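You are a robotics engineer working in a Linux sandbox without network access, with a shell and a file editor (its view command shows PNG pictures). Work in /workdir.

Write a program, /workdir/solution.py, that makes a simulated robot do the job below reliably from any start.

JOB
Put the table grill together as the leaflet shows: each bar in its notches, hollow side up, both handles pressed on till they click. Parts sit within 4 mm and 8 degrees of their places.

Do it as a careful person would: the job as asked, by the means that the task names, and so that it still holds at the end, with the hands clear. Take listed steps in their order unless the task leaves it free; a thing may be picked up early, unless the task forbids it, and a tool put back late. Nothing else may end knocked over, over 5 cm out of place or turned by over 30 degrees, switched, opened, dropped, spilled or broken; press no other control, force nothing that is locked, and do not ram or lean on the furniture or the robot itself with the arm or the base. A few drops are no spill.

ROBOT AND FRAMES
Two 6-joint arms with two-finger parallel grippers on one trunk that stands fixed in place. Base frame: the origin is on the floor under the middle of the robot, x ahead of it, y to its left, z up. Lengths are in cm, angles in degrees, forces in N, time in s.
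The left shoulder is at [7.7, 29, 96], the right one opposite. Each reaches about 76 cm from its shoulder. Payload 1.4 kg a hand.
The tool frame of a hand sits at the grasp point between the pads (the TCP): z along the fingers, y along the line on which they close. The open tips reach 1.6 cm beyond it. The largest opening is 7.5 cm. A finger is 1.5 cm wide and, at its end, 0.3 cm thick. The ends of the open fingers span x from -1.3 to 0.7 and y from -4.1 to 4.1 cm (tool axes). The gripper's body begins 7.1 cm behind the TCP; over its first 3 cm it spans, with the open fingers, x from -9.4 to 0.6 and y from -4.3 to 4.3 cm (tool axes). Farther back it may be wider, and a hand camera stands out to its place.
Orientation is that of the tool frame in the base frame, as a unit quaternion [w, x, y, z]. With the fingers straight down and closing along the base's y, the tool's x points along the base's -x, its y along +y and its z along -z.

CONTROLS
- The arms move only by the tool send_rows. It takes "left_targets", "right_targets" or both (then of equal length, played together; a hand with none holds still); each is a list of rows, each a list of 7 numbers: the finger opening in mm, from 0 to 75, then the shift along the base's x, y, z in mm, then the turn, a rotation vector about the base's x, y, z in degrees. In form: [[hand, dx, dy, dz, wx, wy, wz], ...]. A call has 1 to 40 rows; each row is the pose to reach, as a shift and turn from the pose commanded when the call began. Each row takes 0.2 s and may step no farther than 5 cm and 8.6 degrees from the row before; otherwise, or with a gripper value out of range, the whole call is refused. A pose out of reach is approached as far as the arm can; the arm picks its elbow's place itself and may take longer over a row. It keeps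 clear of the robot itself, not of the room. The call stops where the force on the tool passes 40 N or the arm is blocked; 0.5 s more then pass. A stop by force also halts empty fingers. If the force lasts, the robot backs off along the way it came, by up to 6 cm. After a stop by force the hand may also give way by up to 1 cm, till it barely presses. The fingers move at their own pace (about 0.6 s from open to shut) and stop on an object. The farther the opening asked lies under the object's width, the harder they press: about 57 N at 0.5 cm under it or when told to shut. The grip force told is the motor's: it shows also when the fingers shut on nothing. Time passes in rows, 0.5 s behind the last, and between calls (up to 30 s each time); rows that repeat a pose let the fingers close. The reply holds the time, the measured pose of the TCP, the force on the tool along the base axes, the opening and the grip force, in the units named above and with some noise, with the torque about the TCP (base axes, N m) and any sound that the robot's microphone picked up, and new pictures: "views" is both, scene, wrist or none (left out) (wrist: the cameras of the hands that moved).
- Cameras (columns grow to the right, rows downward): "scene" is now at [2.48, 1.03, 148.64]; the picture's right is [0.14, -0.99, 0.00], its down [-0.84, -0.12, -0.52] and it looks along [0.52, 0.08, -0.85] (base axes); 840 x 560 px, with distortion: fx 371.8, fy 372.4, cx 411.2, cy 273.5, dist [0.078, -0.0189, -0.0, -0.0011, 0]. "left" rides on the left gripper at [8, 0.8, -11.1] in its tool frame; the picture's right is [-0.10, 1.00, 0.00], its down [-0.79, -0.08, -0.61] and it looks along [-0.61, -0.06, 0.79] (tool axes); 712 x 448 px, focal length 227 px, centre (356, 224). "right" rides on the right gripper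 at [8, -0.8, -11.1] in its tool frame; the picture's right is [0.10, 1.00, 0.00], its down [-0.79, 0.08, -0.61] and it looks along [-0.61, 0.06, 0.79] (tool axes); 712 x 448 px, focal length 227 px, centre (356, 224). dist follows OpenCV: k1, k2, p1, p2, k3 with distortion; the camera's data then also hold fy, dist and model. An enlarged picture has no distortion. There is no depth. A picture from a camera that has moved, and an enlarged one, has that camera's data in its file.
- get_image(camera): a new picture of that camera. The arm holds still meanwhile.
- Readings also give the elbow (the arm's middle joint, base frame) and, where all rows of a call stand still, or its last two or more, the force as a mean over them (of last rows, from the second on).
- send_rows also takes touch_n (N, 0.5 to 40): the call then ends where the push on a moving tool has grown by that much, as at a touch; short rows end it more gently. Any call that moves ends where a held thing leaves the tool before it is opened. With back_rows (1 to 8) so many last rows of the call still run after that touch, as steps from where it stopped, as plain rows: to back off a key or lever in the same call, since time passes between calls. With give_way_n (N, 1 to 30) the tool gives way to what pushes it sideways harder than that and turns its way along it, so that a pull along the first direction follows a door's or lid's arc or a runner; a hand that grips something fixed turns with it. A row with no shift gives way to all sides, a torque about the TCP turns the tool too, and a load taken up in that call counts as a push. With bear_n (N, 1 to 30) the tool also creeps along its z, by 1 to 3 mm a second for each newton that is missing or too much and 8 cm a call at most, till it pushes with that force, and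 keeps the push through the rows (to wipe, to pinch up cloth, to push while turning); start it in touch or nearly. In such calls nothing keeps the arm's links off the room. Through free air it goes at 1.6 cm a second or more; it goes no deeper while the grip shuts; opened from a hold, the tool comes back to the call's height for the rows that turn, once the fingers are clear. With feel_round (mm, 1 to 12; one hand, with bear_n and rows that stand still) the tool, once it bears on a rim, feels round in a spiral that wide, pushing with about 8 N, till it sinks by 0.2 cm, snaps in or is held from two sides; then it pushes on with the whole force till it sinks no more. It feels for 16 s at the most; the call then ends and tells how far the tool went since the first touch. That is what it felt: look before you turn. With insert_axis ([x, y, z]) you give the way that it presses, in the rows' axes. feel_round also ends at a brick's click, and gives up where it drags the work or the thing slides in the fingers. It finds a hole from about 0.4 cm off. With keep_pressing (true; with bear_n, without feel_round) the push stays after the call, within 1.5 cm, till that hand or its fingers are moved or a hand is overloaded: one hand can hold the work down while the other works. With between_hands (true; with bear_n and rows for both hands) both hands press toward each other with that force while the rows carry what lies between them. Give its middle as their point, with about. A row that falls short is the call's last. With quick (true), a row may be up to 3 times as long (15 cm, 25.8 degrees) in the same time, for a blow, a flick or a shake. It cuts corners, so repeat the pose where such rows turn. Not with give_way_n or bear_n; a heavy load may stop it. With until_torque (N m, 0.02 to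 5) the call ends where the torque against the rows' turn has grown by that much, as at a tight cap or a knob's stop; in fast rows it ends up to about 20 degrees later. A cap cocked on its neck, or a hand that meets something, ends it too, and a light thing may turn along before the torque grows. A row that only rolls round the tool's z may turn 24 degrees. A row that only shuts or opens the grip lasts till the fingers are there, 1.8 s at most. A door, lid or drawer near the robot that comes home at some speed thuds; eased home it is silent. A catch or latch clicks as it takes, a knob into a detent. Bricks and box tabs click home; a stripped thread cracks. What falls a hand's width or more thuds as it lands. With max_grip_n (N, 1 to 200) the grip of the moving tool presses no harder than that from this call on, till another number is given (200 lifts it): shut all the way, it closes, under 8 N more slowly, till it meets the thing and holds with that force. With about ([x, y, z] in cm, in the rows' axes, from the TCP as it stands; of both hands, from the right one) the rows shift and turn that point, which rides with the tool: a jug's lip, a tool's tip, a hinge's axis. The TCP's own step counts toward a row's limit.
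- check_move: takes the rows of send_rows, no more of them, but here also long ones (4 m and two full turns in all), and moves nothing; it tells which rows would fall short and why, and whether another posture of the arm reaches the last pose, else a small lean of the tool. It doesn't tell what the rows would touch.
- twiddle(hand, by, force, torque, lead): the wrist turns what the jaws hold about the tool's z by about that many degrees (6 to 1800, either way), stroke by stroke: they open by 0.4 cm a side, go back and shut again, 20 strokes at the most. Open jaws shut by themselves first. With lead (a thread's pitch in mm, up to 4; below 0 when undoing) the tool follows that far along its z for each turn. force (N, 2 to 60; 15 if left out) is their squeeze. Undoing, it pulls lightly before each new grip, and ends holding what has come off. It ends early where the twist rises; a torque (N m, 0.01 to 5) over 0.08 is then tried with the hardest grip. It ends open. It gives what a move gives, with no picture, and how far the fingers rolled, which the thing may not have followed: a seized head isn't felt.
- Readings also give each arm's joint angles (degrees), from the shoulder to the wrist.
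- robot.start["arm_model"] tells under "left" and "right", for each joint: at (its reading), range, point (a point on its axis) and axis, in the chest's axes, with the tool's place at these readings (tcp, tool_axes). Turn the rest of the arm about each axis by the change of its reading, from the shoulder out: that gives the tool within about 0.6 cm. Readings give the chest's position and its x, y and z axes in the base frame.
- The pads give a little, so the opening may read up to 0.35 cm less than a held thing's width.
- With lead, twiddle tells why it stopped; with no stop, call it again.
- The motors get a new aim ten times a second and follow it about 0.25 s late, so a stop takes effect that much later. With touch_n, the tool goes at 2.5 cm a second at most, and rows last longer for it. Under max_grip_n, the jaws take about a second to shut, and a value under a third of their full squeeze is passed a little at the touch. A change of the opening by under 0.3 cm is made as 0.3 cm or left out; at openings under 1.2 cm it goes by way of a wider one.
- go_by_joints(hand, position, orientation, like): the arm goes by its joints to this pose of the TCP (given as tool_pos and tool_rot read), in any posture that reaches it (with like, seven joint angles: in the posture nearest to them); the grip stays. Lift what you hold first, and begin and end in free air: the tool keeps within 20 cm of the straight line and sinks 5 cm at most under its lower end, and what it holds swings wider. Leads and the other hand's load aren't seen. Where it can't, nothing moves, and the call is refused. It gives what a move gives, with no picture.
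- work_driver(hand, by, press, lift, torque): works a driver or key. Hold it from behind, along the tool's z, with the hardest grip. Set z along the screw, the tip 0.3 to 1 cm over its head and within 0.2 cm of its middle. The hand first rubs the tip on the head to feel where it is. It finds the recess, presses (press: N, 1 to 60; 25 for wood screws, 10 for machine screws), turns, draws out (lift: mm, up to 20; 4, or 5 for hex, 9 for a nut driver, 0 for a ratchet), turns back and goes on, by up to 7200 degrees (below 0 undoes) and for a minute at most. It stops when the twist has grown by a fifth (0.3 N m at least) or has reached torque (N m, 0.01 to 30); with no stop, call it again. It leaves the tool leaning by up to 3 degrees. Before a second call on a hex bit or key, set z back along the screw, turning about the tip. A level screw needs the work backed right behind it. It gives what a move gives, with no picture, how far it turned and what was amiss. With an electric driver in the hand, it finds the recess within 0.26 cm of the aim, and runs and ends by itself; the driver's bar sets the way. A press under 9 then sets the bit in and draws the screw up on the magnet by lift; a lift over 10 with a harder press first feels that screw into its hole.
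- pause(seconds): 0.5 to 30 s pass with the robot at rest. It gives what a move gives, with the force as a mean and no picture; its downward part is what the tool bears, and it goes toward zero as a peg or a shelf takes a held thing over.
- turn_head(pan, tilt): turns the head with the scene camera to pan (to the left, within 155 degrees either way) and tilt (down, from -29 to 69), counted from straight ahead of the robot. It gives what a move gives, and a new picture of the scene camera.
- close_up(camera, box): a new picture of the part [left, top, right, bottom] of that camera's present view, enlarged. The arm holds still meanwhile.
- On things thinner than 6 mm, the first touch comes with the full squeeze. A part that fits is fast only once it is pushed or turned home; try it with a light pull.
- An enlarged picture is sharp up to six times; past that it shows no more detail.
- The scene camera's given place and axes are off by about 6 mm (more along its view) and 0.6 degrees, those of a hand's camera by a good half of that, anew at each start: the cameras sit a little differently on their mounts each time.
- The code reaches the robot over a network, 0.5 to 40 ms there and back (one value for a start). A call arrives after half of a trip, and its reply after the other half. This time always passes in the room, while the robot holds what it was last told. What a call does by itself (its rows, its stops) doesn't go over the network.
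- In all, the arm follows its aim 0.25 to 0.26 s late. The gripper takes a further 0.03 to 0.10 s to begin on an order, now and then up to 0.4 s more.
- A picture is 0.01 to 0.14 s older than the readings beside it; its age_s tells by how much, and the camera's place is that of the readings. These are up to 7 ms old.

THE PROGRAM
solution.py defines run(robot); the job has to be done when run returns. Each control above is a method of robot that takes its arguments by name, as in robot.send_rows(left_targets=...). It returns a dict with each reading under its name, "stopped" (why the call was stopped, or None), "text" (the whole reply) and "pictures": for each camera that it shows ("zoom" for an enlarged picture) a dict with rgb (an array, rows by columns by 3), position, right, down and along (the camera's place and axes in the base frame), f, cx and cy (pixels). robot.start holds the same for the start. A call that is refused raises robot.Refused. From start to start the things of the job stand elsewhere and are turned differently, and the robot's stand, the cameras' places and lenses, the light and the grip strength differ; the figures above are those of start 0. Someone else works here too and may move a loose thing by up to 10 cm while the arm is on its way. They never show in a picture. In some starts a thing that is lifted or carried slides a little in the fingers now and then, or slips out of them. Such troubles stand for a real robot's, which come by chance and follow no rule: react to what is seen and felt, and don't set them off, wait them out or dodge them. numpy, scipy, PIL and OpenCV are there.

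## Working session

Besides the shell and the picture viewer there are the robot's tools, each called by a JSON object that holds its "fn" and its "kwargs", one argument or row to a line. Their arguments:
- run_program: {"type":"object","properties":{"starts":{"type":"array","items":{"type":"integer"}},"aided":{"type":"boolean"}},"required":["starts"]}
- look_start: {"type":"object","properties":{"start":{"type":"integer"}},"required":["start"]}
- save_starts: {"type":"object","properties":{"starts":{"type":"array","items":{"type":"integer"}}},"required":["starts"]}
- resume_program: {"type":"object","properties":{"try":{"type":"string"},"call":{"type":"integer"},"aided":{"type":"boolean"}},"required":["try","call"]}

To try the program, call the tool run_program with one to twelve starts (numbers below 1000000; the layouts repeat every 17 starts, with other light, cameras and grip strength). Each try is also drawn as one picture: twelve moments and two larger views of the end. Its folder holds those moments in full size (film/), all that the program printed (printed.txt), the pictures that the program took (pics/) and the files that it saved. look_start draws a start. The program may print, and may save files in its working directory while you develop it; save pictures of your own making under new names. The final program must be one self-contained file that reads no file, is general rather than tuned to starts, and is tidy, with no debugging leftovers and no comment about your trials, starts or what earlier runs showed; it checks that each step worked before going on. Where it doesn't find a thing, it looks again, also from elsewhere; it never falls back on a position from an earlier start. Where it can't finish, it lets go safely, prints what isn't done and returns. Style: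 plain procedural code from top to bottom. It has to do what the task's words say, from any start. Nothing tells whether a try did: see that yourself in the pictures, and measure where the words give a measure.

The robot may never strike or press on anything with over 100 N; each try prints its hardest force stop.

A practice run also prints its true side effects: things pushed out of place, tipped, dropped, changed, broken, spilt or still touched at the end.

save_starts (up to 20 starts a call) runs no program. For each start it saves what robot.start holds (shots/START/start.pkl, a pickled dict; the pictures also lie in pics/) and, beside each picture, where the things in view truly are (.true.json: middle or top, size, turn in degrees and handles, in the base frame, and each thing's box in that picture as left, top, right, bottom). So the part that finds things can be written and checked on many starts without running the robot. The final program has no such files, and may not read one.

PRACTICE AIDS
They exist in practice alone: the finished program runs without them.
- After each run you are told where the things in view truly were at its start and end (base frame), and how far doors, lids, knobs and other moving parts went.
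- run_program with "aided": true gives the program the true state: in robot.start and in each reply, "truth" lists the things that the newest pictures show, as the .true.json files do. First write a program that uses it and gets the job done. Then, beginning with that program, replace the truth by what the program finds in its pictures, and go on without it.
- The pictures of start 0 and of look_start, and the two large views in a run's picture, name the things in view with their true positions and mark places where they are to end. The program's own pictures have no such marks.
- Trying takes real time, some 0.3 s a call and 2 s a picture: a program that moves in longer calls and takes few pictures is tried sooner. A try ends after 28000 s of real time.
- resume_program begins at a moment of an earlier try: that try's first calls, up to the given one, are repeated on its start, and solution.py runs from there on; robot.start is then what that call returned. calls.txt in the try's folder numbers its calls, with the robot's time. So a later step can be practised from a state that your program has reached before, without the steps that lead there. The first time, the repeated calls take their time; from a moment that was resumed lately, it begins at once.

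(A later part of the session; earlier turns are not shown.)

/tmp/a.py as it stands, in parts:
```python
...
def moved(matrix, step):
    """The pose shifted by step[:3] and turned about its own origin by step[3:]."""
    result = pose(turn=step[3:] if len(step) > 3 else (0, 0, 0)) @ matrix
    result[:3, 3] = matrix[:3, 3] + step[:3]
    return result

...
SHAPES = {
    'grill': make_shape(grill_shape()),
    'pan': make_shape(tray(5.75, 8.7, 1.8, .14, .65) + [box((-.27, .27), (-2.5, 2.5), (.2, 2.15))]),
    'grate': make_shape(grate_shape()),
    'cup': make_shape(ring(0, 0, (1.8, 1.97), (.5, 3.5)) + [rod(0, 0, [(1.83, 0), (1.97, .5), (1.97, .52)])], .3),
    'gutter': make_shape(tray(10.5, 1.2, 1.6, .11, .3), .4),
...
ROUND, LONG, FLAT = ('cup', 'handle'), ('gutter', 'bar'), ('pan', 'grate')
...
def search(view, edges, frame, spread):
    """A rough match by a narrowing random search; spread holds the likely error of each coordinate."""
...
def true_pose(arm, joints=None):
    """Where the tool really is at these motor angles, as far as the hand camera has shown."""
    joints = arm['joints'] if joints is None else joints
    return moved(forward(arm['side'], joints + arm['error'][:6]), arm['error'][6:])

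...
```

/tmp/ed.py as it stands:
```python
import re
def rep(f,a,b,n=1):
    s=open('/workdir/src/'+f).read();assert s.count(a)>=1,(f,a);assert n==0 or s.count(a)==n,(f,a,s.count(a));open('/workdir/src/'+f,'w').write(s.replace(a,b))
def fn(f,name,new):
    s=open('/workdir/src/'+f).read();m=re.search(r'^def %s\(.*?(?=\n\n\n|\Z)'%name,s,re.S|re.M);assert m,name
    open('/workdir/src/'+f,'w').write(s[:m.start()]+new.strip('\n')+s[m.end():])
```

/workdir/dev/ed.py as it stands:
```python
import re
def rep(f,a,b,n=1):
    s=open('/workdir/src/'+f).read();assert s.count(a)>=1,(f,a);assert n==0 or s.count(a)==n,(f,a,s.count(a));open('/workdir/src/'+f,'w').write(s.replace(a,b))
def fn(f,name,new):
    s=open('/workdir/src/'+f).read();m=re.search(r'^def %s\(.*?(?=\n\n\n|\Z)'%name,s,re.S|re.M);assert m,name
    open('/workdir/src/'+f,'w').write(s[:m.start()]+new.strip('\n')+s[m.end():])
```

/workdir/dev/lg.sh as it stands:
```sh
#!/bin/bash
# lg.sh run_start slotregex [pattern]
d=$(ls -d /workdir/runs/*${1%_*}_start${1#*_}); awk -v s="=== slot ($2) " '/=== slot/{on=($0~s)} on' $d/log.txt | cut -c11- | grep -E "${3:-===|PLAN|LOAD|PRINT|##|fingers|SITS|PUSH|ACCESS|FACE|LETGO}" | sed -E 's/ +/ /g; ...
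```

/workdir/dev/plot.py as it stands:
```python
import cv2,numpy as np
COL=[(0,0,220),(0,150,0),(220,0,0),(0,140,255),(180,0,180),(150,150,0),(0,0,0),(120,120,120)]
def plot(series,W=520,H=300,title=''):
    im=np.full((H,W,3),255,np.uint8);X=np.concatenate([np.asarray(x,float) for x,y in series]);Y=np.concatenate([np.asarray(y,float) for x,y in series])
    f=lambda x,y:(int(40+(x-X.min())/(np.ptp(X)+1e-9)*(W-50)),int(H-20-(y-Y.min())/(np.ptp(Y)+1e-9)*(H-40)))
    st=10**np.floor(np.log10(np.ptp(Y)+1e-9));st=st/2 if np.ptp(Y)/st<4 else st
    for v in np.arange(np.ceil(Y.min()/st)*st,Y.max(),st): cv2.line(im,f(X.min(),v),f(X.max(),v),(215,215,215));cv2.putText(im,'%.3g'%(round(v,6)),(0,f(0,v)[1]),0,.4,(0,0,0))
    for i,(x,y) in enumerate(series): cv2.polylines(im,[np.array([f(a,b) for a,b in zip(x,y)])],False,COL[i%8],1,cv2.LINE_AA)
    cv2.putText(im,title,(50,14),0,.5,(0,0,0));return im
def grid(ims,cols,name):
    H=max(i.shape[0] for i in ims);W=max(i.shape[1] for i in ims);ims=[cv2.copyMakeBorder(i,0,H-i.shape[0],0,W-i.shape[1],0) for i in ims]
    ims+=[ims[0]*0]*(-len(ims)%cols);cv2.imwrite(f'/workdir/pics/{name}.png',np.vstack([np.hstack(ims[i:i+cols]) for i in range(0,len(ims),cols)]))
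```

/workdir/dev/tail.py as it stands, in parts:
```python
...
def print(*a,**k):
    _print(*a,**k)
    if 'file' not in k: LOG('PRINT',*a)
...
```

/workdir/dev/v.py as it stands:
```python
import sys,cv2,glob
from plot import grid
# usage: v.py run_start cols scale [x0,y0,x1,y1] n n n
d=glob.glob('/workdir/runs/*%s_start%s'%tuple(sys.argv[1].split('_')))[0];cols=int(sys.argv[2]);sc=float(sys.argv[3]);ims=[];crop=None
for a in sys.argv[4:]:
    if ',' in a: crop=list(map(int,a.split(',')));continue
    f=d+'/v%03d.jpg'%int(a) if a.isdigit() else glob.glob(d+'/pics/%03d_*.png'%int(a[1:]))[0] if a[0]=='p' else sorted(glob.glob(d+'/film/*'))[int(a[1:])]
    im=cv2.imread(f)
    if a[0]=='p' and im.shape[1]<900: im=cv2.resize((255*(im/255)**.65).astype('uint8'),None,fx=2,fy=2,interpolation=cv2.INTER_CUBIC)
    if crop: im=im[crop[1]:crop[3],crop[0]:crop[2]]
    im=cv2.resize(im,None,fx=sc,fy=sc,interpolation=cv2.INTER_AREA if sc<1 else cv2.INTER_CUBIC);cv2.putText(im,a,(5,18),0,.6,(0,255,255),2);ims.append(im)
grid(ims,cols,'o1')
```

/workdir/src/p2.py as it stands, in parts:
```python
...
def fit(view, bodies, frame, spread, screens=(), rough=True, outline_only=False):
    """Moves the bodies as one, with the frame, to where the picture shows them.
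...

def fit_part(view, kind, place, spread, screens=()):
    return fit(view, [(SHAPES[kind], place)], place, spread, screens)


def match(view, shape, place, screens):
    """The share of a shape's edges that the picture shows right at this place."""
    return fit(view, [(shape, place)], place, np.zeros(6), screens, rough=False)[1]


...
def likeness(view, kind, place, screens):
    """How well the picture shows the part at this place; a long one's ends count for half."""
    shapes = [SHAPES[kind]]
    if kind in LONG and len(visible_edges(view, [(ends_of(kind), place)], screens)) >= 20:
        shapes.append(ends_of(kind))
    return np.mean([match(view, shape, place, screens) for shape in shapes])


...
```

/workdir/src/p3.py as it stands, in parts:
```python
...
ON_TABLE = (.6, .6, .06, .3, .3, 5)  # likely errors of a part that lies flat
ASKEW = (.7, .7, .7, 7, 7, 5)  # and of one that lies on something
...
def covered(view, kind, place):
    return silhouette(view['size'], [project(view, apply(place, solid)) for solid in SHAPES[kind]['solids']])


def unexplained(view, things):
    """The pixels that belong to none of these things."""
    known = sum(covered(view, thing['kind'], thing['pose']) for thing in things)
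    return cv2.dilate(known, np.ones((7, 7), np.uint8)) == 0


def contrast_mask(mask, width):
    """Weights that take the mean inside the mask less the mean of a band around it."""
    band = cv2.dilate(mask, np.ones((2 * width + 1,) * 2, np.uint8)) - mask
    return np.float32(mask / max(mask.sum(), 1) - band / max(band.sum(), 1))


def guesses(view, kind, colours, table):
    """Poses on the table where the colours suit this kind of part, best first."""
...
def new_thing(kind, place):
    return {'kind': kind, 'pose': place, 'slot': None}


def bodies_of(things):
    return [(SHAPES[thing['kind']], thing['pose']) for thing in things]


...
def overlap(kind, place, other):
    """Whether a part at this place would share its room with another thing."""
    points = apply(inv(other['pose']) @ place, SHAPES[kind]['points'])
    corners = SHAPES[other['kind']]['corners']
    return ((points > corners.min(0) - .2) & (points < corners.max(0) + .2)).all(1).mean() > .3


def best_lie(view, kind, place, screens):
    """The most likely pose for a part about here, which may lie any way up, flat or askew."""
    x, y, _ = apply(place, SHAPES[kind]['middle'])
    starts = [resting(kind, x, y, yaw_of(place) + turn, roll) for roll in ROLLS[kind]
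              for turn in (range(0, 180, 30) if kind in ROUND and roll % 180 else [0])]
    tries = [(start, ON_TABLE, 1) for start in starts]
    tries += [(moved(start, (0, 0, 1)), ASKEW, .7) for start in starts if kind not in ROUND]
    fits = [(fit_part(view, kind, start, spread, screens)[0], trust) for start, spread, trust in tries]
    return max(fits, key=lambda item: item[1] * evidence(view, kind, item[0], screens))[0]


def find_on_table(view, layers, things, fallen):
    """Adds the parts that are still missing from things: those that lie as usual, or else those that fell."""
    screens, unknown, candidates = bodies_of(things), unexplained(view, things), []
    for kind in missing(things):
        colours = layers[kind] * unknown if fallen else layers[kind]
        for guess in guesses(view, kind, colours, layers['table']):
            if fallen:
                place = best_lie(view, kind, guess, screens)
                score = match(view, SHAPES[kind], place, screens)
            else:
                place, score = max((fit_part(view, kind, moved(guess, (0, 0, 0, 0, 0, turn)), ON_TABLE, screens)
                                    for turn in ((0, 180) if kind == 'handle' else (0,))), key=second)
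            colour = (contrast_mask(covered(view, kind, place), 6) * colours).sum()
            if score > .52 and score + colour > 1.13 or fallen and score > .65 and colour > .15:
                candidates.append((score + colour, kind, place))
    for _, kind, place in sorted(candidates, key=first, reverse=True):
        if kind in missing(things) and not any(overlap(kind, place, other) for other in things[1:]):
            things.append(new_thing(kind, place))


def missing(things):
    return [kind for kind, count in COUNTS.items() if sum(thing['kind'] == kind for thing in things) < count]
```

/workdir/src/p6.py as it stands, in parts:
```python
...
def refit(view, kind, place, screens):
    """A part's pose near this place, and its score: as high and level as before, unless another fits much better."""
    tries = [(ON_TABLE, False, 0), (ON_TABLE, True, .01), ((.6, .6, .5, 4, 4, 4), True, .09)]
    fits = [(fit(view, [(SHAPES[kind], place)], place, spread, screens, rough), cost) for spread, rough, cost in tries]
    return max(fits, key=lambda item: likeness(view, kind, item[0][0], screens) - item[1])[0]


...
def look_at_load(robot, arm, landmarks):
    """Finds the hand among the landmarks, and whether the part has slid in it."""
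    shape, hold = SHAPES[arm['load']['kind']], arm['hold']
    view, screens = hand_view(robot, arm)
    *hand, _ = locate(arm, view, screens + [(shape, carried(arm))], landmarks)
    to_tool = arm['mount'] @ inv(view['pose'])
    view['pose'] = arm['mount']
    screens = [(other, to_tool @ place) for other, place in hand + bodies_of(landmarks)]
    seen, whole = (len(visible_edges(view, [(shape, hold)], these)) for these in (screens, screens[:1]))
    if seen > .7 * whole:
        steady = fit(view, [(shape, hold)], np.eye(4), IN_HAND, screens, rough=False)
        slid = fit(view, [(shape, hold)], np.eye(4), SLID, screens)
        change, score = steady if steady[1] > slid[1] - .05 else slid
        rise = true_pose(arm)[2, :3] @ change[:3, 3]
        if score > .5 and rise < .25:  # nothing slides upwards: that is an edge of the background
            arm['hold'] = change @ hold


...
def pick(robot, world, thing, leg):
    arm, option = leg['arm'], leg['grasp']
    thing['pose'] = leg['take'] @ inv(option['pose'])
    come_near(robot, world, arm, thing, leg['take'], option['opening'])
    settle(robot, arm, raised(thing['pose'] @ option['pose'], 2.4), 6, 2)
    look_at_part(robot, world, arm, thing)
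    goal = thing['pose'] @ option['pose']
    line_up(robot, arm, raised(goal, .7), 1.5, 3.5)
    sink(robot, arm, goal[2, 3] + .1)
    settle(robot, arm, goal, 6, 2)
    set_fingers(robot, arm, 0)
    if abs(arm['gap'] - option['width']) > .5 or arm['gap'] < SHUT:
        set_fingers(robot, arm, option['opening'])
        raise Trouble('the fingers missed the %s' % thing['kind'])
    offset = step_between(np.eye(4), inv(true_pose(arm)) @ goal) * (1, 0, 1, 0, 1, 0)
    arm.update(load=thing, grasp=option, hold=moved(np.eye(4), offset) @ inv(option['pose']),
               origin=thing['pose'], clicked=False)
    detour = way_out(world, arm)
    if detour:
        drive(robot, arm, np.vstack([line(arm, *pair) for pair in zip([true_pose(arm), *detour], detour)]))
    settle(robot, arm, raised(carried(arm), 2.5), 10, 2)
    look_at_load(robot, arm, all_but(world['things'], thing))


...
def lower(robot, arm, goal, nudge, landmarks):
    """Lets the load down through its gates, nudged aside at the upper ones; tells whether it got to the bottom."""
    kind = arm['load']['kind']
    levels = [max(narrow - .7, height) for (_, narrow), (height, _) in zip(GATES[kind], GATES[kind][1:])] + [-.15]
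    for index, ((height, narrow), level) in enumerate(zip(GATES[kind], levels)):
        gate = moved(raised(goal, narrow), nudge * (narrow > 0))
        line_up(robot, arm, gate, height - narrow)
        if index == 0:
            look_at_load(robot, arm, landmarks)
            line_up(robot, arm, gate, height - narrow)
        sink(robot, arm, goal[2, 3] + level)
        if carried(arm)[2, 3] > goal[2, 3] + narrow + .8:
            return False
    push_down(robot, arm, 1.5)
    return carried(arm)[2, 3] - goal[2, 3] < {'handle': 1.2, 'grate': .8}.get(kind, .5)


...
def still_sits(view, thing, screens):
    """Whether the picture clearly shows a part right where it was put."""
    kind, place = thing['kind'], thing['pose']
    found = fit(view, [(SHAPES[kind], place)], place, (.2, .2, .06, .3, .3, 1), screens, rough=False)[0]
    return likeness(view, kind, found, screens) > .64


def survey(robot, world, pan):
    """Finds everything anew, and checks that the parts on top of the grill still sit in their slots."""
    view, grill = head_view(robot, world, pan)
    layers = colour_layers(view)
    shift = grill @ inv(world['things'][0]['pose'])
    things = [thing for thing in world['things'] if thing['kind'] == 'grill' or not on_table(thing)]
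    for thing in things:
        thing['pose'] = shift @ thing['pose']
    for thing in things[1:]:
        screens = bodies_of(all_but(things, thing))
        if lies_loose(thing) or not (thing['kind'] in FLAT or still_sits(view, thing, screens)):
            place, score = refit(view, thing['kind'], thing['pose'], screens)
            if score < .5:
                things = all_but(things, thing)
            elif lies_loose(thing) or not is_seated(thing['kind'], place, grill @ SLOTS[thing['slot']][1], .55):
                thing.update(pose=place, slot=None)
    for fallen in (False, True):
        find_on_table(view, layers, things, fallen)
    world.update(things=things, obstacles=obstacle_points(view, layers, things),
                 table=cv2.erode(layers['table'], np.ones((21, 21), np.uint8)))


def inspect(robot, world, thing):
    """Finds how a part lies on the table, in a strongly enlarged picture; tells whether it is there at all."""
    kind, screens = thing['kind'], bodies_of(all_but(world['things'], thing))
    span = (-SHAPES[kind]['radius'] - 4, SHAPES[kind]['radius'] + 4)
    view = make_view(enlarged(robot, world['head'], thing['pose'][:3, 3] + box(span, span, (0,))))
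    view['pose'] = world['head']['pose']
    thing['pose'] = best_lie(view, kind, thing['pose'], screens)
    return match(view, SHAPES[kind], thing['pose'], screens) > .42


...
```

View /workdir/pics/o1.png

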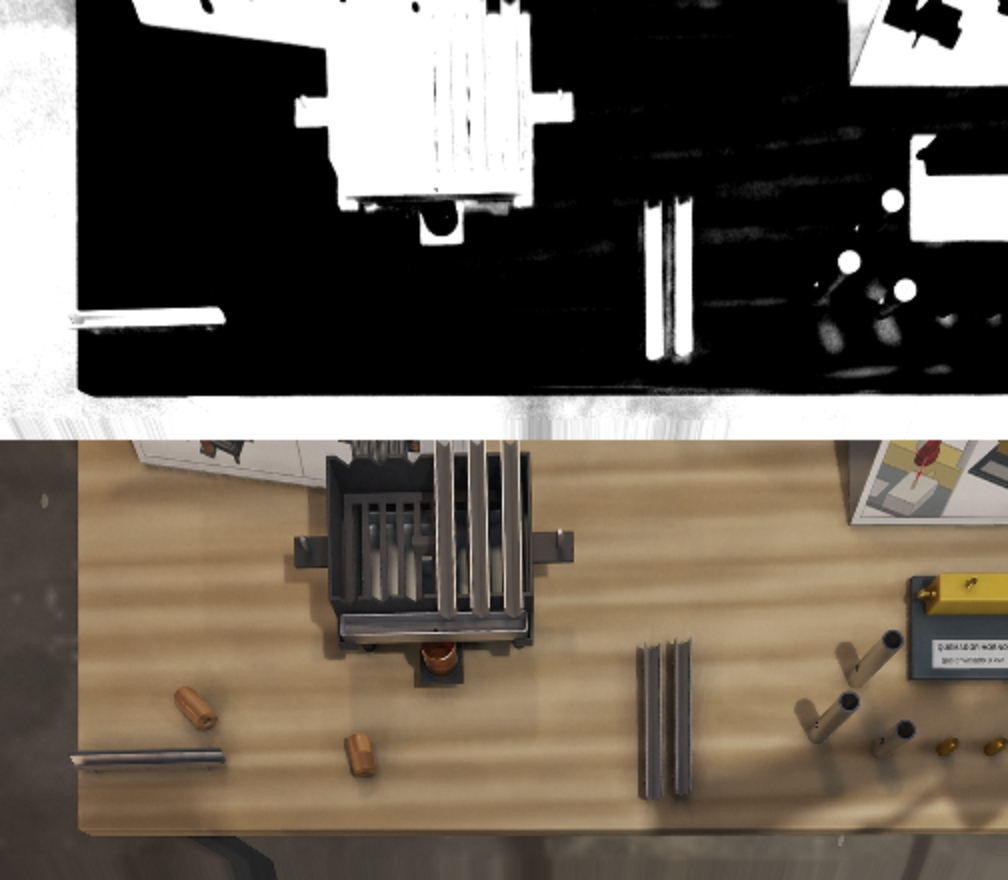

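```bash
cd /workdir; cat > /tmp/s.py <<'E'
import glob,re
for f in sorted(glob.glob('/workdir/runs/0[123]*/log.txt')):
    if int(f.split('/')[3][:3])<17: continue
    for l in open(f):
        if 'INSPECT' in l:
            m=re.findall(r' (-?\d+):(-?\d+)',l)
            if m and int(m[0][1])<45: print(f[14:-8],re.sub(' +',' ',l.split('INSPECT')[1].strip())[:125])
E
python /tmp/s.py | head -50
```

```text
017_start1 6 bar [ 39.21 -17.59 73.81] roll 0 -> -0 ([40.2, -17.9, 75.0], 0) -0:0.66 -0:0.66 95:0.48 -89:0.38 -179:0.35
017_start1 7 bar [ 41.3 -10.12 73.8 ] roll -0 -> 1 ([42.2, -10.4, 75.0], 0) 1:0.71 1:0.70 -91:0.42 180:0.37 90:0.34
017_start1 8 bar [41.8 30.3 73.81] roll -0 -> -1 ([42.5, 30.1, 75.0], 0) -1:0.70 -1:0.70 -90:0.44 179:0.42 90:0.29
017_start1 9 bar [ 42.45 -30.56 73.8 ] roll 0 -> 1 ([43.5, -30.9, 75.0], 0) 1:0.67 2:0.67 -179:0.44 90:0.35 -90:0.32
017_start1 10 bar [42.44 35.26 73.84] roll -0 -> -1 ([43.2, 35.0, 75.0], 0) -1:0.66 -1:0.66 -91:0.44 179:0.43 89:0.32
017_start1 11 bar [41.74 44.8 73.86] roll -0 -> -1 ([42.4, 44.6, 75.0], 0) -1:0.61 -1:0.61 91:0.30 180:0.27 -88:0.25
017_start1 38 bar [ 41.3 -10.12 73.78] roll -0 -> 1 ([42.2, -10.4, 75.0], 0) 1:0.71 1:0.71 -91:0.45 180:0.37 90:0.35
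017_start1 39 bar [41.8 30.3 73.82] roll -0 -> -1 ([42.5, 30.1, 75.0], 0) -1:0.69 -1:0.69 90:0.39 178:0.38 -90:0.35
017_start1 40 bar [ 42.45 -30.55 73.79] roll 0 -> 2 ([43.5, -30.9, 75.0], 0) 2:0.67 1:0.53 -179:0.45 -89:0.36 90:0.35
017_start1 41 bar [42.44 35.26 73.83] roll -0 -> -1 ([43.2, 35.0, 75.0], 0) -1:0.64 -1:0.64 179:0.43 -91:0.41 89:0.31
017_start1 42 bar [41.74 44.8 73.86] roll -0 -> -1 ([42.4, 44.6, 75.0], 0) -1:0.60 -1:0.60 91:0.31 -90:0.27 180:0.27
017_start1 43 bar [ 42.32 -25.07 74.9 ] roll 90 -> 91 ([43.4, -24.3, 75.0], 90) 91:0.74 91:0.74 179:0.39 -91:0.39 -0:0.32
017_start1 62 bar [ 41.29 -10.13 73.8 ] roll -0 -> 1 ([42.2, -10.4, 75.0], 0) 1:0.73 1:0.73 -91:0.44 90:0.37 180:0.36
017_start1 63 bar [ 40.86 -23.3 73.8 ] roll 0 -> -0 ([41.9, -23.6, 75.0], 0) -0:0.67 -0:0.66 93:0.37 -90:0.36 -180:0.34
017_start1 64 bar [41.79 30.29 73.83] roll -0 -> -1 ([42.5, 30.1, 75.0], 0) -1:0.69 -1:0.68 179:0.44 91:0.37 -90:0.36
017_start1 65 bar [ 42.45 -30.56 73.79] roll 0 -> 1 ([43.5, -30.9, 75.0], 0) 1:0.67 2:0.66 -179:0.44 90:0.33 -89:0.31
017_start1 66 bar [42.44 35.26 73.83] roll -0 -> -1 ([43.2, 35.0, 75.0], 0) -1:0.64 -1:0.64 179:0.41 -91:0.41 91:0.33
017_start1 67 bar [41.74 44.8 73.86] roll -0 -> -1 ([42.4, 44.6, 75.0], 0) -1:0.60 -1:0.60 91:0.31 -90:0.27 180:0.26
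017_start1 71 bar [ 41.3 -10.12 73.79] roll -0 -> 1 ([42.2, -10.4, 75.0], 0) 1:0.71 1:0.71 -91:0.44 180:0.35 90:0.35
017_start1 72 bar [ 40.86 -23.3 73.8 ] roll 0 -> -0 ([41.9, -23.6, 75.0], 0) -0:0.66 -0:0.65 93:0.39 -90:0.34 -180:0.29
017_start1 73 bar [41.79 30.29 73.83] roll -0 -> -1 ([42.5, 30.1, 75.0], 0) -1:0.68 -1:0.67 179:0.39 91:0.36 -90:0.33
017_start1 74 bar [ 42.45 -30.55 73.8 ] roll 0 -> 1 ([43.5, -30.9, 75.0], 0) 1:0.68 2:0.67 -179:0.43 -89:0.34 90:0.34
017_start1 75 bar [42.45 35.27 73.83] roll -0 -> -1 ([43.2, 35.0, 75.0], 0) -1:0.65 -1:0.64 -91:0.41 179:0.37 89:0.27
017_start1 76 bar [41.73 44.8 73.86] roll -0 -> -1 ([42.4, 44.6, 75.0], 0) -1:0.58 -1:0.58 91:0.30 -90:0.28 180:0.27
017_start1 80 gutter [33.75 5.03 73.92] roll -0 -> -1 ([34.6, 4.8, 74.8], 0) -1:0.72 -1:0.72 -180:0.69 89:0.61 -91:0.54
017_start1 116 gutter [36.7 9.58 73.84] roll -0 -> -0 ([37.5, 9.3, 74.8], 0) -0:0.74 -0:0.73 -180:0.69 90:0.57 -91:0.38
017_start1 120 gutter [36.71 9.58 73.83] roll -0 -> -0 ([37.5, 9.3, 74.8], 0) -0:0.74 -0:0.73 180:0.70 91:0.57 -89:0.40
017_start1 124 gutter [36.7 9.58 73.85] roll -0 -> -0 ([37.5, 9.3, 74.8], 0) -0:0.74 -0:0.73 -180:0.70 90:0.56 -89:0.40
017_start1 128 cup [40.47 3.01 73.93] roll 0 -> 0 ([41.4, 2.7, 75.8], 0) 0:0.73 0:0.73 -180:0.68 -90:0.46 90:0.43
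017_start1 154 cup [40.54 -5.97 76.02] roll -0 -> -90 ([41.1, -4.5, 75.9], 90) -90:0.67 -90:0.67 90:0.62 90:0.62 90:0.38
017_start1 185 cup [ 54.26 -52.5 75.98] roll -90 -> 90 ([47.1, -14.9, 1.8], 0) 90:0.36 90:0.28 -90:0.27 -90:0.27 -90:0.27
017_start12 6 bar [ 43.96 -17.79 73.87] roll -0 -> -0 ([43.4, -16.3, 75.0], 0) -0:0.73 -0:0.73 93:0.46 -90:0.39 180:0.34
017_start12 7 bar [43.12 28.55 73.82] roll 0 -> 2 ([42.5, 30.0, 75.0], 0) 2:0.68 2:0.68 -179:0.49 91:0.42 -91:0.38
017_start12 8 bar [ 48.99 -37.25 73.97] roll 0 -> 2 ([48.5, -35.7, 75.0], 0) 2:0.75 1:0.75 179:0.51 90:0.44 -90:0.41
017_start12 9 bar [42.09 23.04 73.83] roll -0 -> -1 ([41.5, 24.5, 75.0], 0) -1:0.71 -1:0.71 -180:0.45 92:0.38 -91:0.37
017_start12 10 bar [ 43.66 -28.78 73.92] roll 0 -> 0 ([43.2, -27.3, 75.0], 0) 0:0.74 0:0.74 179:0.45 -93:0.44 90:0.40
017_start12 11 bar [40.99 34.32 73.85] roll 0 -> 2 ([40.4, 35.9, 75.0], 0) 2:0.73 2:0.73 180:0.47 -91:0.41 90:0.35
017_start12 31 bar [43.12 28.55 73.82] roll 0 -> 2 ([42.5, 30.0, 75.0], 0) 2:0.69 2:0.69 -179:0.47 91:0.43 -91:0.38
017_start12 32 bar [ 48.98 -37.25 73.97] roll 0 -> 2 ([48.5, -35.7, 75.0], 0) 2:0.75 1:0.75 179:0.52 90:0.43 -90:0.39
017_start12 33 bar [42.1 23.04 73.81] roll -0 -> -1 ([41.5, 24.5, 75.0], 0) -1:0.70 -1:0.69 91:0.39 180:0.38 -91:0.37
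017_start12 34 bar [ 43.66 -28.78 73.92] roll 0 -> 0 ([43.2, -27.3, 75.0], 0) 0:0.75 0:0.75 179:0.51 -91:0.48 90:0.41
017_start12 35 bar [40.99 34.32 73.86] roll 0 -> 2 ([40.4, 35.9, 75.0], 0) 2:0.74 2:0.74 180:0.47 90:0.44 -90:0.42
017_start12 36 bar [ 43.17 -16.64 75.2 ] roll 89 -> 90 ([42.9, -14.2, 75.0], 90) 90:0.77 91:0.77 -89:0.61 5:0.47 -178:0.38
017_start12 63 bar [43.12 28.54 73.83] roll 0 -> 2 ([42.5, 30.0, 75.0], 0) 2:0.69 2:0.68 -179:0.46 -91:0.38 90:0.33
017_start12 64 bar [ 48.98 -37.25 73.98] roll 0 -> 1 ([48.5, -35.7, 75.0], 0) 1:0.74 2:0.74 179:0.51 90:0.43 -90:0.40
017_start12 65 bar [42.09 23.04 73.83] roll -0 -> -1 ([41.5, 24.5, 75.0], 0) -1:0.69 -1:0.69 180:0.41 -91:0.37 91:0.36
017_start12 66 bar [40.99 34.32 73.85] roll 0 -> 2 ([40.4, 35.9, 75.0], 0) 2:0.73 2:0.72 180:0.47 90:0.44 -91:0.40
017_start12 67 bar [ 43.67 -28.78 73.9 ] roll 0 -> 0 ([43.2, -27.3, 75.0], 0) 0:0.77 0:0.76 179:0.51 -90:0.47 90:0.39
017_start12 68 bar [ 41.97 -26.04 75.05] roll -90 -> -91 ([43.2, -27.3, 75.0], 0) -91:0.75 -91:0.74 90:0.49 1:0.46 -179:0.40
017_start12 72 bar [43.12 28.54 73.82] roll 0 -> 2 ([42.5, 30.0, 75.0], 0) 2:0.68 2:0.68 -179:0.45 91:0.41 -91:0.36Traceback (most recent call last):
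  File "/tmp/s.py", line 7, in <module>
    if m and int(m[0][1])<45: print(f[14:-8],re.sub(' +',' ',l.split('INSPECT')[1].strip())[:125])
                              ~~~~~^^^^^^^^^^^^^^^^^^^^^^^^^^^^^^^^^^^^^^^^^^^^^^^^^^^^^^^^^^^^^^^
BrokenPipeError: [Errno 32] Broken pipe
```

```bash
cd /workdir; sed -i 's/<17/<20/; s/\[:125\]/[:95]/' /tmp/s.py; python /tmp/s.py | head -20
```

```text
020_start12 353 handle [41.54 0.24 75.42] roll 88 -> 88 ([41.0, 1.6, 75.5], 88) 88:36 -89:-12 89:-72 88:-75
020_start15 137 cup [ 54.96 -57.57 75.97] roll -90 -> 90 ([10.4, -45.9, 1.9], 90) 90:-68 -180:-74 -90:-76 9
020_start3 437 handle [43.81 -2.62 75.45] roll 89 -> -89 ([43.6, -2.6, 75.5], 88) -89:41 89:-8 88:-51 89:-
020_start8 407 handle [42.69 39.53 75.21] roll 89 -> 90 ([42.7, 41.2, 75.5], 88) 90:35 -88:-12 0:-69 89:-9
023_start15 413 handle [34.91 8.84 75.53] roll 88 -> 89 ([34.4, 8.7, 75.5], 88) 89:35 89:34 -88:-9 -88:-49 
023_start16 351 handle [39.63 -3.54 75.46] roll 88 -> 88 ([39.3, -3.1, 75.5], 88) 88:13 -88:-24 -1:-82 -88:
023_start3 390 handle [ 39.74 -32.76 75.49] roll 88 -> 88 ([39.7, -32.6, 75.5], 88) 88:38 -89:-32 88:-74 8
023_start3 422 handle [43.79 -2.62 75.45] roll -89 -> 89 ([43.6, -2.6, 75.5], 88) 89:41 -89:-2 -88:-57 -89
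023_start4 388 handle [42.46 26.51 75.61] roll 89 -> 89 ([41.2, 26.6, 75.5], 88) 89:32 -88:-16 89:-68 -88:
023_start5 403 handle [44.7 -4.84 75.39] roll 88 -> 88 ([45.5, -5.5, 75.5], 88) 88:36 -89:-42 89:-42 89:-6
023_start6 424 handle [39.99 32.86 75.4 ] roll 88 -> 88 ([40.3, 32.8, 75.5], 88) 88:42 -89:-35 89:-63 -88:
023_start7 162 cup [ 34.9 -37.33 76.07] roll 90 -> -90 ([33.4, -38.5, 75.9], 89) -90:35 91:10 -180:-64 -90
023_start7 440 handle [ 34.41 -36.3 75.59] roll 88 -> 89 ([33.6, -35.9, 75.5], 88) 89:30 -88:-12 89:-67 -8
023_start9 366 bar [40.96 33.99 73.88] roll -0 -> -1 ([40.4, 35.1, 75.0], 0) -1:36 14:-44 -90:-76 -109:-84
024_start22 416 handle [45.3 -5.27 75.39] roll 88 -> 88 None 88:20 -89:-49 89:-50 88:-74 -88:-85 0:-88
024_start28 117 cup [48.2 10.5 77.59] roll 0 -> -180 None -180:36 1:12 90:-18 89:-29 90:-45 -91:-51
024_start28 410 handle [40.41 46. 75.55] roll 89 -> 89 None 89:5 -88:-30 -88:-77 88:-88 -89:-97 88:-100
024_start28 437 handle [43.85 -5.85 75.68] roll 89 -> 90 None 90:14 -88:-48 89:-78 89:-80 -0:-84 -89:-90
024_start28 471 handle [53.52 48.34 75.56] roll 89 -> 89 None 89:-30 -87:-70 -89:-86 88:-98 88:-102 88:-107
024_start28 475 handle [53.5 48.54 75.58] roll 89 -> 89 None 89:-1 -89:-48 -88:-69 88:-80 88:-82 88:-96
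```

```bash
cd /workdir; grep -n "fit_part" src/*.py | cut -c1-170; cat > /tmp/e.py <<'E'
exec(open('/workdir/dev/ed.py').read())
fn('p2.py','fit_part','''def fit_part(view, kind, place, spread, screens, rough=True):
    return fit(view, [(SHAPES[kind], place)], place, spread, screens, rough)
''')
rep('p2.py',"return fit(view, [(shape, place)], place, np.zeros(6), screens, rough=False)[1]","return fit(view, [(shape, place)], place, np.zeros(6), screens, rough=False)[1]")
rep('p3.py',"""    tries = [(start, ON_TABLE, 1) for start in starts]
    tries += [(moved(start, (0, 0, 1)), ASKEW, .7) for start in starts if kind not in ROUND]
    fits = [(fit_part(view, kind, start, spread, screens)[0], trust) for start, spread, trust in tries]
""","""    tries = [(start, ON_TABLE, 1) for start in starts]
    tries += [(moved(start, (0, 0, 1)), ASKEW, .7) for start in starts if kind not in ROUND]
    fits = [(fit_part(view, kind, start, spread, screens)[0], trust) for start, spread, trust in tries]
    fits.append((fit_part(view, kind, starts[0], ON_TABLE, screens, rough=False)[0], .9))
""")
fn('p3.py','find_on_table','''def find_on_table(view, layers, things, fallen):
    """Adds the parts that are still missing from things: those that lie as usual, or else those that fell."""
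    screens, unknown, candidates = bodies_of(things), unexplained(view, things), []
    for kind in missing(things):
        colours = layers[kind] * unknown if fallen else layers[kind]
        for guess in guesses(view, kind, colours, layers['table']):
            if fallen:
                places = [best_lie(view, kind, guess, screens)]
            else:  # a wide search can end on the gap between two parts, so the narrow one is a second choice
                starts = [moved(guess, (0, 0, 0, 0, 0, turn)) for turn in ((0, 180) if kind == 'handle' else (0,))]
                places = [max((fit_part(view, kind, start, ON_TABLE, screens, rough) for start in starts), key=second)[0]
                          for rough in (True, False)]
            for place, cost in zip(places, (0, .15)):
                score = match(view, SHAPES[kind], place, screens)
                colour = (contrast_mask(covered(view, kind, place), 6) * colours).sum()
                if score > .52 and score + colour > 1.13 or fallen and score > .65 and colour > .15:
                    candidates.append((score + colour - cost, kind, place))
    for _, kind, place in sorted(candidates, key=first, reverse=True):
        if kind in missing(things) and not any(overlap(kind, place, other) for other in things[1:]):
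            things.append(new_thing(kind, place))
''')
rep('p6.py',"    return match(view, SHAPES[kind], thing['pose'], screens) > .42","    return likeness(view, kind, thing['pose'], screens) > (.42 if kind in ROUND else .5)")
rep('p6.py',"fits = [(fit(view, [(SHAPES[kind], place)], place, spread, screens, rough), cost) for spread, rough, cost in tries]","fits = [(fit_part(view, kind, place, spread, screens, rough), cost) for spread, rough, cost in tries]")
rep('p6.py',"found = fit(view, [(SHAPES[kind], place)], place, (.2, .2, .06, .3, .3, 1), screens, rough=False)[0]","found = fit_part(view, kind, place, (.2, .2, .06, .3, .3, 1), screens, rough=False)[0]")
E
python /tmp/e.py; dev/lg.sh 033_59 '0' 'LOWER|LOAD|glide|PUSH|locate' | sed -n '/LOAD 37/,/LOAD 57/p' | cut -c1-120
```

```text
src/p2.py:149:def fit_part(view, kind, place, spread, screens=()):
src/p3.py:161:    fits = [(fit_part(view, kind, start, spread, screens)[0], trust) for start, spread, trust in tries]
src/p3.py:175:                place, score = max((fit_part(view, kind, moved(guess, (0, 0, 0, 0, 0, turn)), ON_TABLE, screens)
 LOAD 37 est [0.3 -0.11 7.39] tilt 2 slid 0.0 0
 glide [-0.53 0.23 -1.98] left [-0.03 0.01 -0.13] want [0. 2.13 0. 0. 0. 0. ] short [0. 0.15 -0.01 0. 0. 0. ]
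 glide [0.46 -0.2 -0.03] left [-0.08 0.04 -0.19] want [0. 0.31 0. -1.41 0. 0. ] short [0. 0.19 -0.01 0.09 0. 0. ]
 glide [-0.07 0.03 -0.26] left [-0.03 0.01 -0.09] want [0. 0.28 0. 0. 0. 0. ] short [0. 0.1 0. 0. 0. -0. ]
 glide [-0.35 0.15 -1.18] left [-0.05 0.02 -0.15] want [0. 1.27 0. 0. 0. 0. ] short [0. 0.16 0. 0.01 0. 0. ]
 glide [0.19 -0.08 0.09] left [-0. -0. -0.] want [0. 0. 0. -0.48 0. 0. ] short [0. 0. 0. 0. -0.02 0. ]
 glide [-0.26 0.11 -0.84] left [-0.23 0.11 -0.79] want [0. 0.9 0. 0. 0. 0. ] short [0. 0.88 -0.06 0.04 0.01 -0. ]
 PUSH 1.5 [58.47 10.6 78.54] [-0.02 0.01 -0.01] 
 LOWER False pan [0. 0.] [0.15 -0.03 0.64 0.38 -0.16 0.19]
 glide [-0.16 -0.06 2.27] left [-0.25 0.16 -0.37] want [0. -2.9 0. 2.28 -0.37 0. ] short [0. 0.3 0. 0.5 0.13 0. ]
 glide [-0.18 0.13 -0.09] left [0.1 -0.07 0.05] want [0. 0. 0. 0.51 0.13 0. ] short [0. 0. 0. -0.28 -0.08 0. ]
 locate [0.03 0.02 0.18 0.11 -0.12 -0.05] err [-0.38 0.4 -0.23 0.24 -1.38 -1.85 0.62 0.35 0.07]
 LOAD 47 est [-0.01 -0.03 7.21] tilt 1 slid 0.0 0
 glide [0.04 -0.06 0.17] left [0.04 -0.02 0.13] want [0. -0.18 0. 0. 0. 0.45] short [0. -0.13 0. -0.01 0. 0.04]
 glide [-0.5 0.22 -1.85] left [0.02 -0.01 0.05] want [0. 2. 0. 0. 0. 0.] short [0. -0.06 0. -0. 0. 0. ]
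 glide [0.53 -0.23 0.24] left [-0.07 0.03 -0.03] want [0. 0. 0. -1.36 0. 0. ] short [0. 0. 0. 0.18 0. 0. ]
 glide [-0.37 0.16 -1.27] left [-0.11 0.05 -0.33] want [0. 1.37 0. 0. 0. 0. ] short [0. 0.36 0. 0.02 0. 0. ]
 glide [0.4 -0.13 0.18] left [0.01 0.01 0. ] want [0. 0. 0. -1.04 0. -0.5 ] short [0. 0. 0. -0.03 0. -0.2 ]
 glide [-0.34 0.15 -1.12] left [-0.31 0.13 -0.93] want [0. 1.2 0. 0. 0. 0. ] short [0. 1.01 -0.04 0.1 -0.01 0.01]
 PUSH 1.5 [58.47 10.53 78.69] [-0. 0.01 -0. ] 
 LOWER False pan [-0.22 0. ] [0.17 -0.11 0.79 0.26 -0.23 -0.01]
 glide [0.25 0.02 2.1 ] left [-0.14 -0.07 -0.1 ] want [-0.26 -2.49 0. 1.15 -0.43 0. ] short [0.12 0.05 0.03 0.18 -0. 0. 
 glide [-0.14 -0.06 -0.06] left [-0. -0.08 0. ] want [0. 0. 0. 0.27 -0.34 0. ] short [0. 0. 0. -0.06 -0.24 0. ]
 locate [0.02 0.04 0. -0.06 -0.04 -0.01] err [-0.4 0.4 -0.24 0.17 -1.44 -1.86 0.62 0.4 0.06]
 LOAD 57 est [0.45 0.03 6.82] tilt 1 slid 0.0 0
```

```bash
cd /workdir; dev/lg.sh 033_59 '0' 'fit pan|LOAD|PUSH' | sed -n '4,30p' | cut -c1-100; cd dev;  python v.py 033_59 3 0.6 300,0,1100,620 31 37 47
```

```text
 v025 fit pan 1 0.72 812 [-0.03 -0.02 0.02 0.09 0.06 0.12]
 v025 fit pan 1 0.72 807 [-0.03 -0.02 0.02 0.02 0.07 0.06]
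 v025 fit pan 1 0.73 810 [-0.03 -0.02 0.02 0.09 0.1 0.13]
 v031 fit pan 1 0.74 816 [0. 0. 0.01 -0.44 0.46 0.54]
 v031 fit pan 1 0.74 816 [0. 0. 0.01 -0.43 0.47 0.56]
 LOAD 31 est [2.43 31.31 2.27] tilt 0 slid 0.0 1
 v034 fit pan 1 0.76 813 [0.01 -0.01 -0. 0.04 0.15 0.09]
 v034 fit pan 1 0.76 823 [0.01 -0.01 -0. 0.03 0.16 0.09]
 LOAD 34 est [-0.27 -0.04 11.27] tilt 1 slid 0.0 0
 LOAD 37 est [0.3 -0.11 7.39] tilt 2 slid 0.0 0
 PUSH 1.5 [58.47 10.6 78.54] [-0.02 0.01 -0.01] 
 LOAD 47 est [-0.01 -0.03 7.21] tilt 1 slid 0.0 0
 PUSH 1.5 [58.47 10.53 78.69] [-0. 0.01 -0. ] 
 LOAD 57 est [0.45 0.03 6.82] tilt 1 slid 0.0 0
 LOAD 76 est [0.22 -0.01 7.01] tilt 1 slid 0.0 0
 PUSH 1.5 [58.57 10.81 78.53] [0.01 0.03 0. ] 
 LOAD 93 est [0.14 -0.28 6.61] tilt 1 slid 0.0 0
 PUSH 1.5 [58.62 10.41 78.51] [0.01 -0.01 0.01] 
 PUSH 1 [52.34 14.45 85.11] [0.01 -0.01 0.01] 
 v113 fit pan 1 0.80 543 [0.15 -0.05 -0.06 0.01 -0.16 0.42]
 v113 fit pan 1 0.80 541 [0.15 -0.04 -0.05 0.04 -0.15 0.5 ]
 v113 fit pan 1 0.81 531 [0.44 0.02 -0.41 0.27 -0.83 0.75]
 v116 fit pan 1 0.75 691 [-0.08 -0.01 0.2 -0.48 -0.82 -0.41]
 v116 fit pan 1 0.76 691 [-0.08 0. 0.2 -0.48 -0.86 -0.42]
 v116 fit pan 1 0.76 686 [-0.08 0. 0.22 -0.69 -1. -0.66]
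 v118 fit pan 1 0.75 812 [-0.01 0. 0.02 0.04 -0.01 0.02]
 v118 fit pan 1 0.76 806 [-0. 0. 0.02 0.09 0.01 0.08]
```

View /workdir/pics/o1.png

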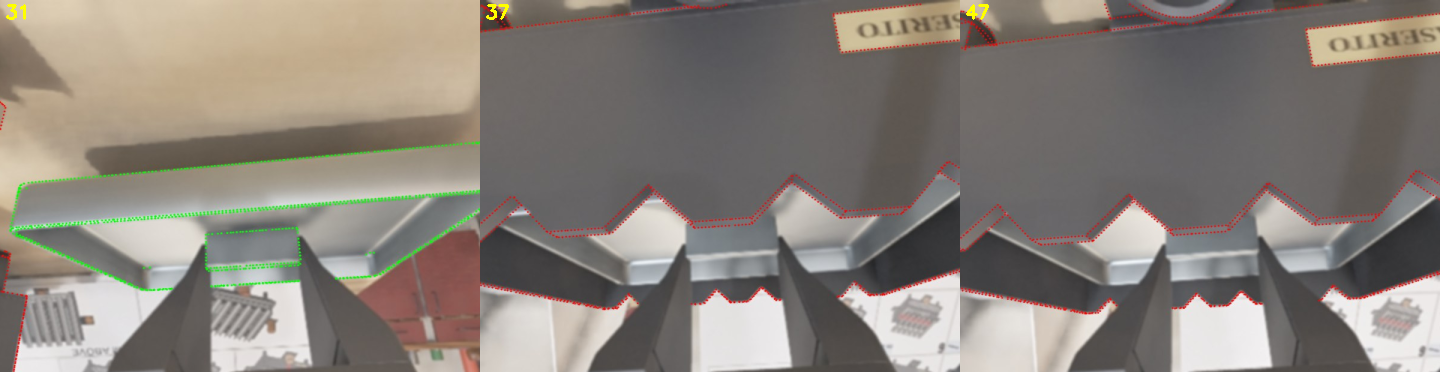

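```bash
cd /workdir; grep -n -B400 "does not go down" runs/033_start61/log.txt | tac | sed '/=== slot/q' | tac | grep -E "===|PLAN|LOAD|LOWER|fit bar|fingers" | cut -d' ' -f2- | sed -E 's/ +/ /g; s/\[ /[/g' | cut -c1-110 | grep -v "^ *$" | awk 'NR<3||NR>8' | head -30
```

```text
 887 === slot 9 bar call 480
 887 PLAN bar 6.1 left (46.4 31.7 76.9 y12 t44 l-1) (59.4 4.3 86.1 y-2 t44 l0) 
 909 fingers 0 0.09 57.2
 911 v492 fit bar 1 0.68 289 [-0.09 -0.02 -0. 0.2 -0.03 0.05]
 911 v492 fit bar 1 0.67 288 [-0.08 -0.02 0.01 0.15 0.11 0.14]
 911 LOAD 492 est [-13.95 36.92 2.5 ] tilt 1 slid 0.1 0
 919 v495 fit bar 1 0.58 303 [-0.06 -0.02 -0.12 0.22 -1.58 0.07]
 919 v495 fit bar 1 0.57 298 [-0.05 -0.02 -0.12 0.16 -1.37 0.05]
 919 LOAD 495 est [0.14 9.1 12.43] tilt 2 slid 0.2 2
 924 v499 fit bar 1 0.60 299 [0.01 0. 0. 0.04 0.23 -0.04]
 924 v499 fit bar 1 0.60 301 [0.01 0.02 -0.01 0.41 0.33 -0.47]
 924 LOAD 499 est [0.08 8.92 11.51] tilt 0 slid 0.0 0
 929 LOWER False bar [0. 0.] [-0.21 0.07 1.08 0.35 0.82 -0.03]
 931 v503 fit bar 1 0.57 293 [-0.01 -0. -0. 0.02 0.33 0.05]
 931 v503 fit bar 1 0.59 289 [-0. 0.01 0.01 -0.19 0.44 0.04]
 931 LOAD 503 est [-0.09 8.85 11.07] tilt 1 slid 0.0 0
 936 LOWER False bar [-0.22 0. ] [-0.21 -0.08 1.1 -0.13 1.05 -0. ]
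 937 v507 fit bar 1 0.59 298 [-0.07 -0. -0.03 0.01 0.31 -0.01]
 937 v507 fit bar 1 0.60 293 [-0.03 0.01 0.01 -0.06 1.03 -0.14]
 937 LOAD 507 est [0.39 8.96 10.98] tilt 0 slid 0.0 0
 942 LOWER False bar [0.22 0. ] [0.35 -0.03 0.62 0.35 0.38 0.25]
 944 v511 fit bar 1 0.59 293 [0.04 -0. 0.03 0.04 0.45 0.04]
 944 v511 fit bar 1 0.58 287 [0.05 -0.01 0.03 0.06 0.63 0.04]
 944 LOAD 511 est [0.05 9.08 11.04] tilt 0 slid 0.1 0
 950 LOWER False bar [0. 0.22] [0.07 0.1 0.62 0.43 0.71 -0.14]
 954 v518 fit bar 1 0.59 283 [-0.01 0.01 -0. -0.13 -0.3 -0.03]
 954 v518 fit bar 1 0.59 291 [-0. -0. 0.01 -0.18 -0.15 0.12]
 954 LOAD 518 est [0.11 8.78 11.33] tilt 1 slid 0.0 0
 960 LOWER False bar [0. -0.22] [-0.08 -0.15 1.22 -0.15 0.3 0.18]
```

```bash
cd /workdir; dev/lg.sh 033_62 '3' '===|PLAN|LOAD|LOWER|fit gutter 1|fingers|PRINT|SITS' | sed -n '1,2p;9,32p' | cut -c1-110; grep -B30 "does not sit" runs/033_start62/log.txt | grep -E "LOAD|LOWER|SITS|fit bar" | cut -c11-120 | sed -E 's/ +/ /g'
```

```text
=== slot 3 gutter call 153
PLAN gutter 0.8 left (38.5 10.1 75.9 y-91 t25 l0) (51.5 7.8 83.2 y-90 t25 l0) 
 fingers 0 0.22 57.8
 v167 fit gutter 1 0.69 307 [-0.1 -0.08 0.02 0.09 -0.83 -0.31]
 v167 fit gutter 1 0.70 300 [-0.11 -0.07 0.06 0.54 -0.81 -0.53]
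 LOAD 167 est [-22.5 1.93 2.27] tilt 2 slid 0.2 1
 v170 fit gutter 1 0.67 309 [0.01 0.01 -0.18 0.31 -0.26 0.3 ]
 v170 fit gutter 1 0.69 305 [-0.01 -0.03 -0.38 1.78 -1.01 0.24]
 LOAD 170 est [-10.93 -0. 8.92] tilt 1 slid 0.2 1
 v176 fit gutter 1 0.67 309 [-0.02 -0.02 -0.12 0.38 -0.77 0.12]
 v176 fit gutter 1 0.67 311 [-0.04 -0.03 -0.23 1.81 -1.16 -0.17]
 LOAD 176 est [-9.21 -0.08 8.93] tilt 1 slid 0.2 1
 LOWER False gutter [0. 0.] [0.11 -0.07 0.64 -0.5 0.1 -0.2 ]
 v184 fit gutter 1 0.67 307 [0.01 -0.05 0. 0.22 -0.77 0.24]
 v184 fit gutter 1 0.68 307 [0. -0.05 -0.14 1.16 -1. -0.08]
 LOAD 184 est [-9.46 -0.05 8.61] tilt 2 slid 0.1 1
 LOWER False gutter [-0.22 0. ] [0.02 -0.03 0.59 -1.27 0.44 -0.16]
 v202 fit gutter 1 0.68 303 [0. 0.01 -0.03 0.39 -0.41 0.02]
 v202 fit gutter 1 0.68 300 [-0. 0.02 -0.08 1.44 -0.55 -0.29]
 LOAD 202 est [-9.31 0. 8.83] tilt 2 slid 0.0 1
 LOWER False gutter [0.22 0. ] [-0.18 -0.3 0.52 -0.81 0.75 -0.23]
 v227 fit gutter 1 0.68 309 [0.05 0.01 -0.03 0.09 -0.71 0.07]
 v227 fit gutter 1 0.68 322 [0.03 0.04 -0.17 1.61 -0.94 -0.68]
 LOAD 227 est [-9.38 0.24 8.68] tilt 1 slid 0.1 1
 LOWER False gutter [0. 0.22] [0.01 -0.14 0.53 -1.52 -0.02 -0.17]
 v252 fit gutter 1 0.67 310 [-0.02 -0. 0.02 0.03 -0.76 0.11]
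 v369 fit bar 1 0.63 262 [-0.09 0.01 -0.04 0.27 0. -0.01]
 v369 fit bar 1 0.62 271 [-0.11 0.01 -0.03 0.62 -0.08 -0.19]
 LOAD 369 est [-16.04 -26.98 2.56] tilt 1 slid 0.1 0
 v372 fit bar 1 0.60 262 [ 0.05 -0.03 -0.08 0.17 0.15 -0.14]
 v372 fit bar 1 0.53 277 [ 0.46 -0.02 -0.49 0.19 -0.22 -0.21]
 LOAD 372 est [-0.17 -5.67 12.08] tilt 1 slid 0.1 0
 v374 fit bar 1 0.62 264 [ 0.02 0. -0.03 0.12 -0.02 -0.14]
 v374 fit bar 1 0.64 271 [ 0.02 -0. -0.06 0.65 -0.16 -0.5 ]
 LOAD 374 est [-0.02 -5.33 10.95] tilt 1 slid 0.0 0
 LOWER True bar [0. 0.] [-0.14 -0.08 0.12 -1.05 1.57 -0.13]
 v382 fit bar 1 0.55 361 [-0.43 0.01 0.02 0.11 -0.08 0.25]
 v382 fit bar 1 0.54 359 [-0.41 0.03 0.03 0.09 -0.12 0.31]
 v382 fit bar 1 0.58 314 [-0.13 0.08 0.04 2.35 0.1 0.16]
 SITS False 382 bar est [-0.43 -5.39 9.1 ] tilt 0 0.55 0.54 0.58
```

```bash
cd /workdir; cat > /tmp/s.py <<'E'
import glob,re,numpy as np,collections
D=collections.defaultdict(list)
for f in sorted(glob.glob('/workdir/runs/0[23]*/log.txt')):
    if int(f.split('/')[3][:3])<28: continue
    for l in open(f):
        m=re.search(r'LOWER (\w+) (\w+) \[(.*?)\] \[(.*)\]',l)
        if m: D[m[2],m[1]].append(np.array(m[4].split(),float))
for k in sorted(D):
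    A=np.array(D[k]);print(k,len(A),np.percentile(A[:,2],[0,10,50,90,100]).round(2) if k[1]=='True' else np.sort(A[:,2]).round(2).tolist(), 'x %.2f'%A[:,0].mean())
E
python /tmp/s.py
```

```text
('bar', 'False') 34 [0.58, 0.58, 0.62, 0.62, 0.63, 0.66, 0.75, 0.77, 0.8, 0.82, 0.83, 0.91, 0.91, 1.0, 1.0, 1.01, 1.08, 1.08, 1.09, 1.1, 1.13, 1.22, 1.22, 1.28, 1.31, 1.35, 1.42, 1.47, 1.52, 1.61, 1.61, 1.66, 1.68, 1.77] x -0.03
('bar', 'True') 213 [-0.14  0.02  0.15  0.31  0.46] x -0.17
('cup', 'True') 36 [-0.09 -0.07 -0.    0.15  0.41] x -0.15
('grate', 'True') 37 [-0.04 -0.01  0.09  0.22  0.27] x -0.10
('gutter', 'False') 11 [0.51, 0.52, 0.52, 0.53, 0.56, 0.59, 0.63, 0.64, 0.65, 0.68, 0.8] x 0.03
('gutter', 'True') 36 [-0.22 -0.06  0.19  0.38  0.47] x 0.03
('handle', 'False') 1 [1.36] x -2.63
('handle', 'True') 70 [0.15 0.3  0.5  0.81 1.15] x -0.09
('pan', 'False') 8 [0.51, 0.6, 0.62, 0.62, 0.63, 0.64, 0.79, 1.06] x 0.26
('pan', 'True') 37 [-0.02  0.03  0.12  0.24  0.41] x 0.03
```

```bash
cd /workdir; cat > /tmp/e.py <<'E'
exec(open('/workdir/dev/ed.py').read())
rep('p6.py',"""        rise = true_pose(arm)[2, :3] @ change[:3, 3]
        if score > .5 and rise < .25:  # nothing slides upwards: that is an edge of the background
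""","""        rise = true_pose(arm)[2, :3] @ (change @ hold @ inv(arm['first hold']))[:3, 3]
        if score > .5 and rise < .2:  # nothing slides upwards, so that would be a false match
""")
rep('p6.py',"""    arm.update(load=thing, grasp=option, hold=moved(np.eye(4), offset) @ inv(option['pose']),
               origin=thing['pose'], clicked=False)
""","""    hold = moved(np.eye(4), offset) @ inv(option['pose'])
    arm.update(load=thing, grasp=option, hold=hold, first_hold=hold, origin=thing['pose'], clicked=False)
""")
rep('p6.py',"arm['first hold']","arm['first_hold']")
rep('p6.py',"< {'handle': 1.2, 'grate': .8}.get(kind, .5)","< {'handle': 1.2, 'grate': .8, 'cup': .5}.get(kind, .68)")
E
python /tmp/e.py; cd dev; python v.py 033_62 1 0.8 200,0,1300,620 382
```

```text
(no output)
```

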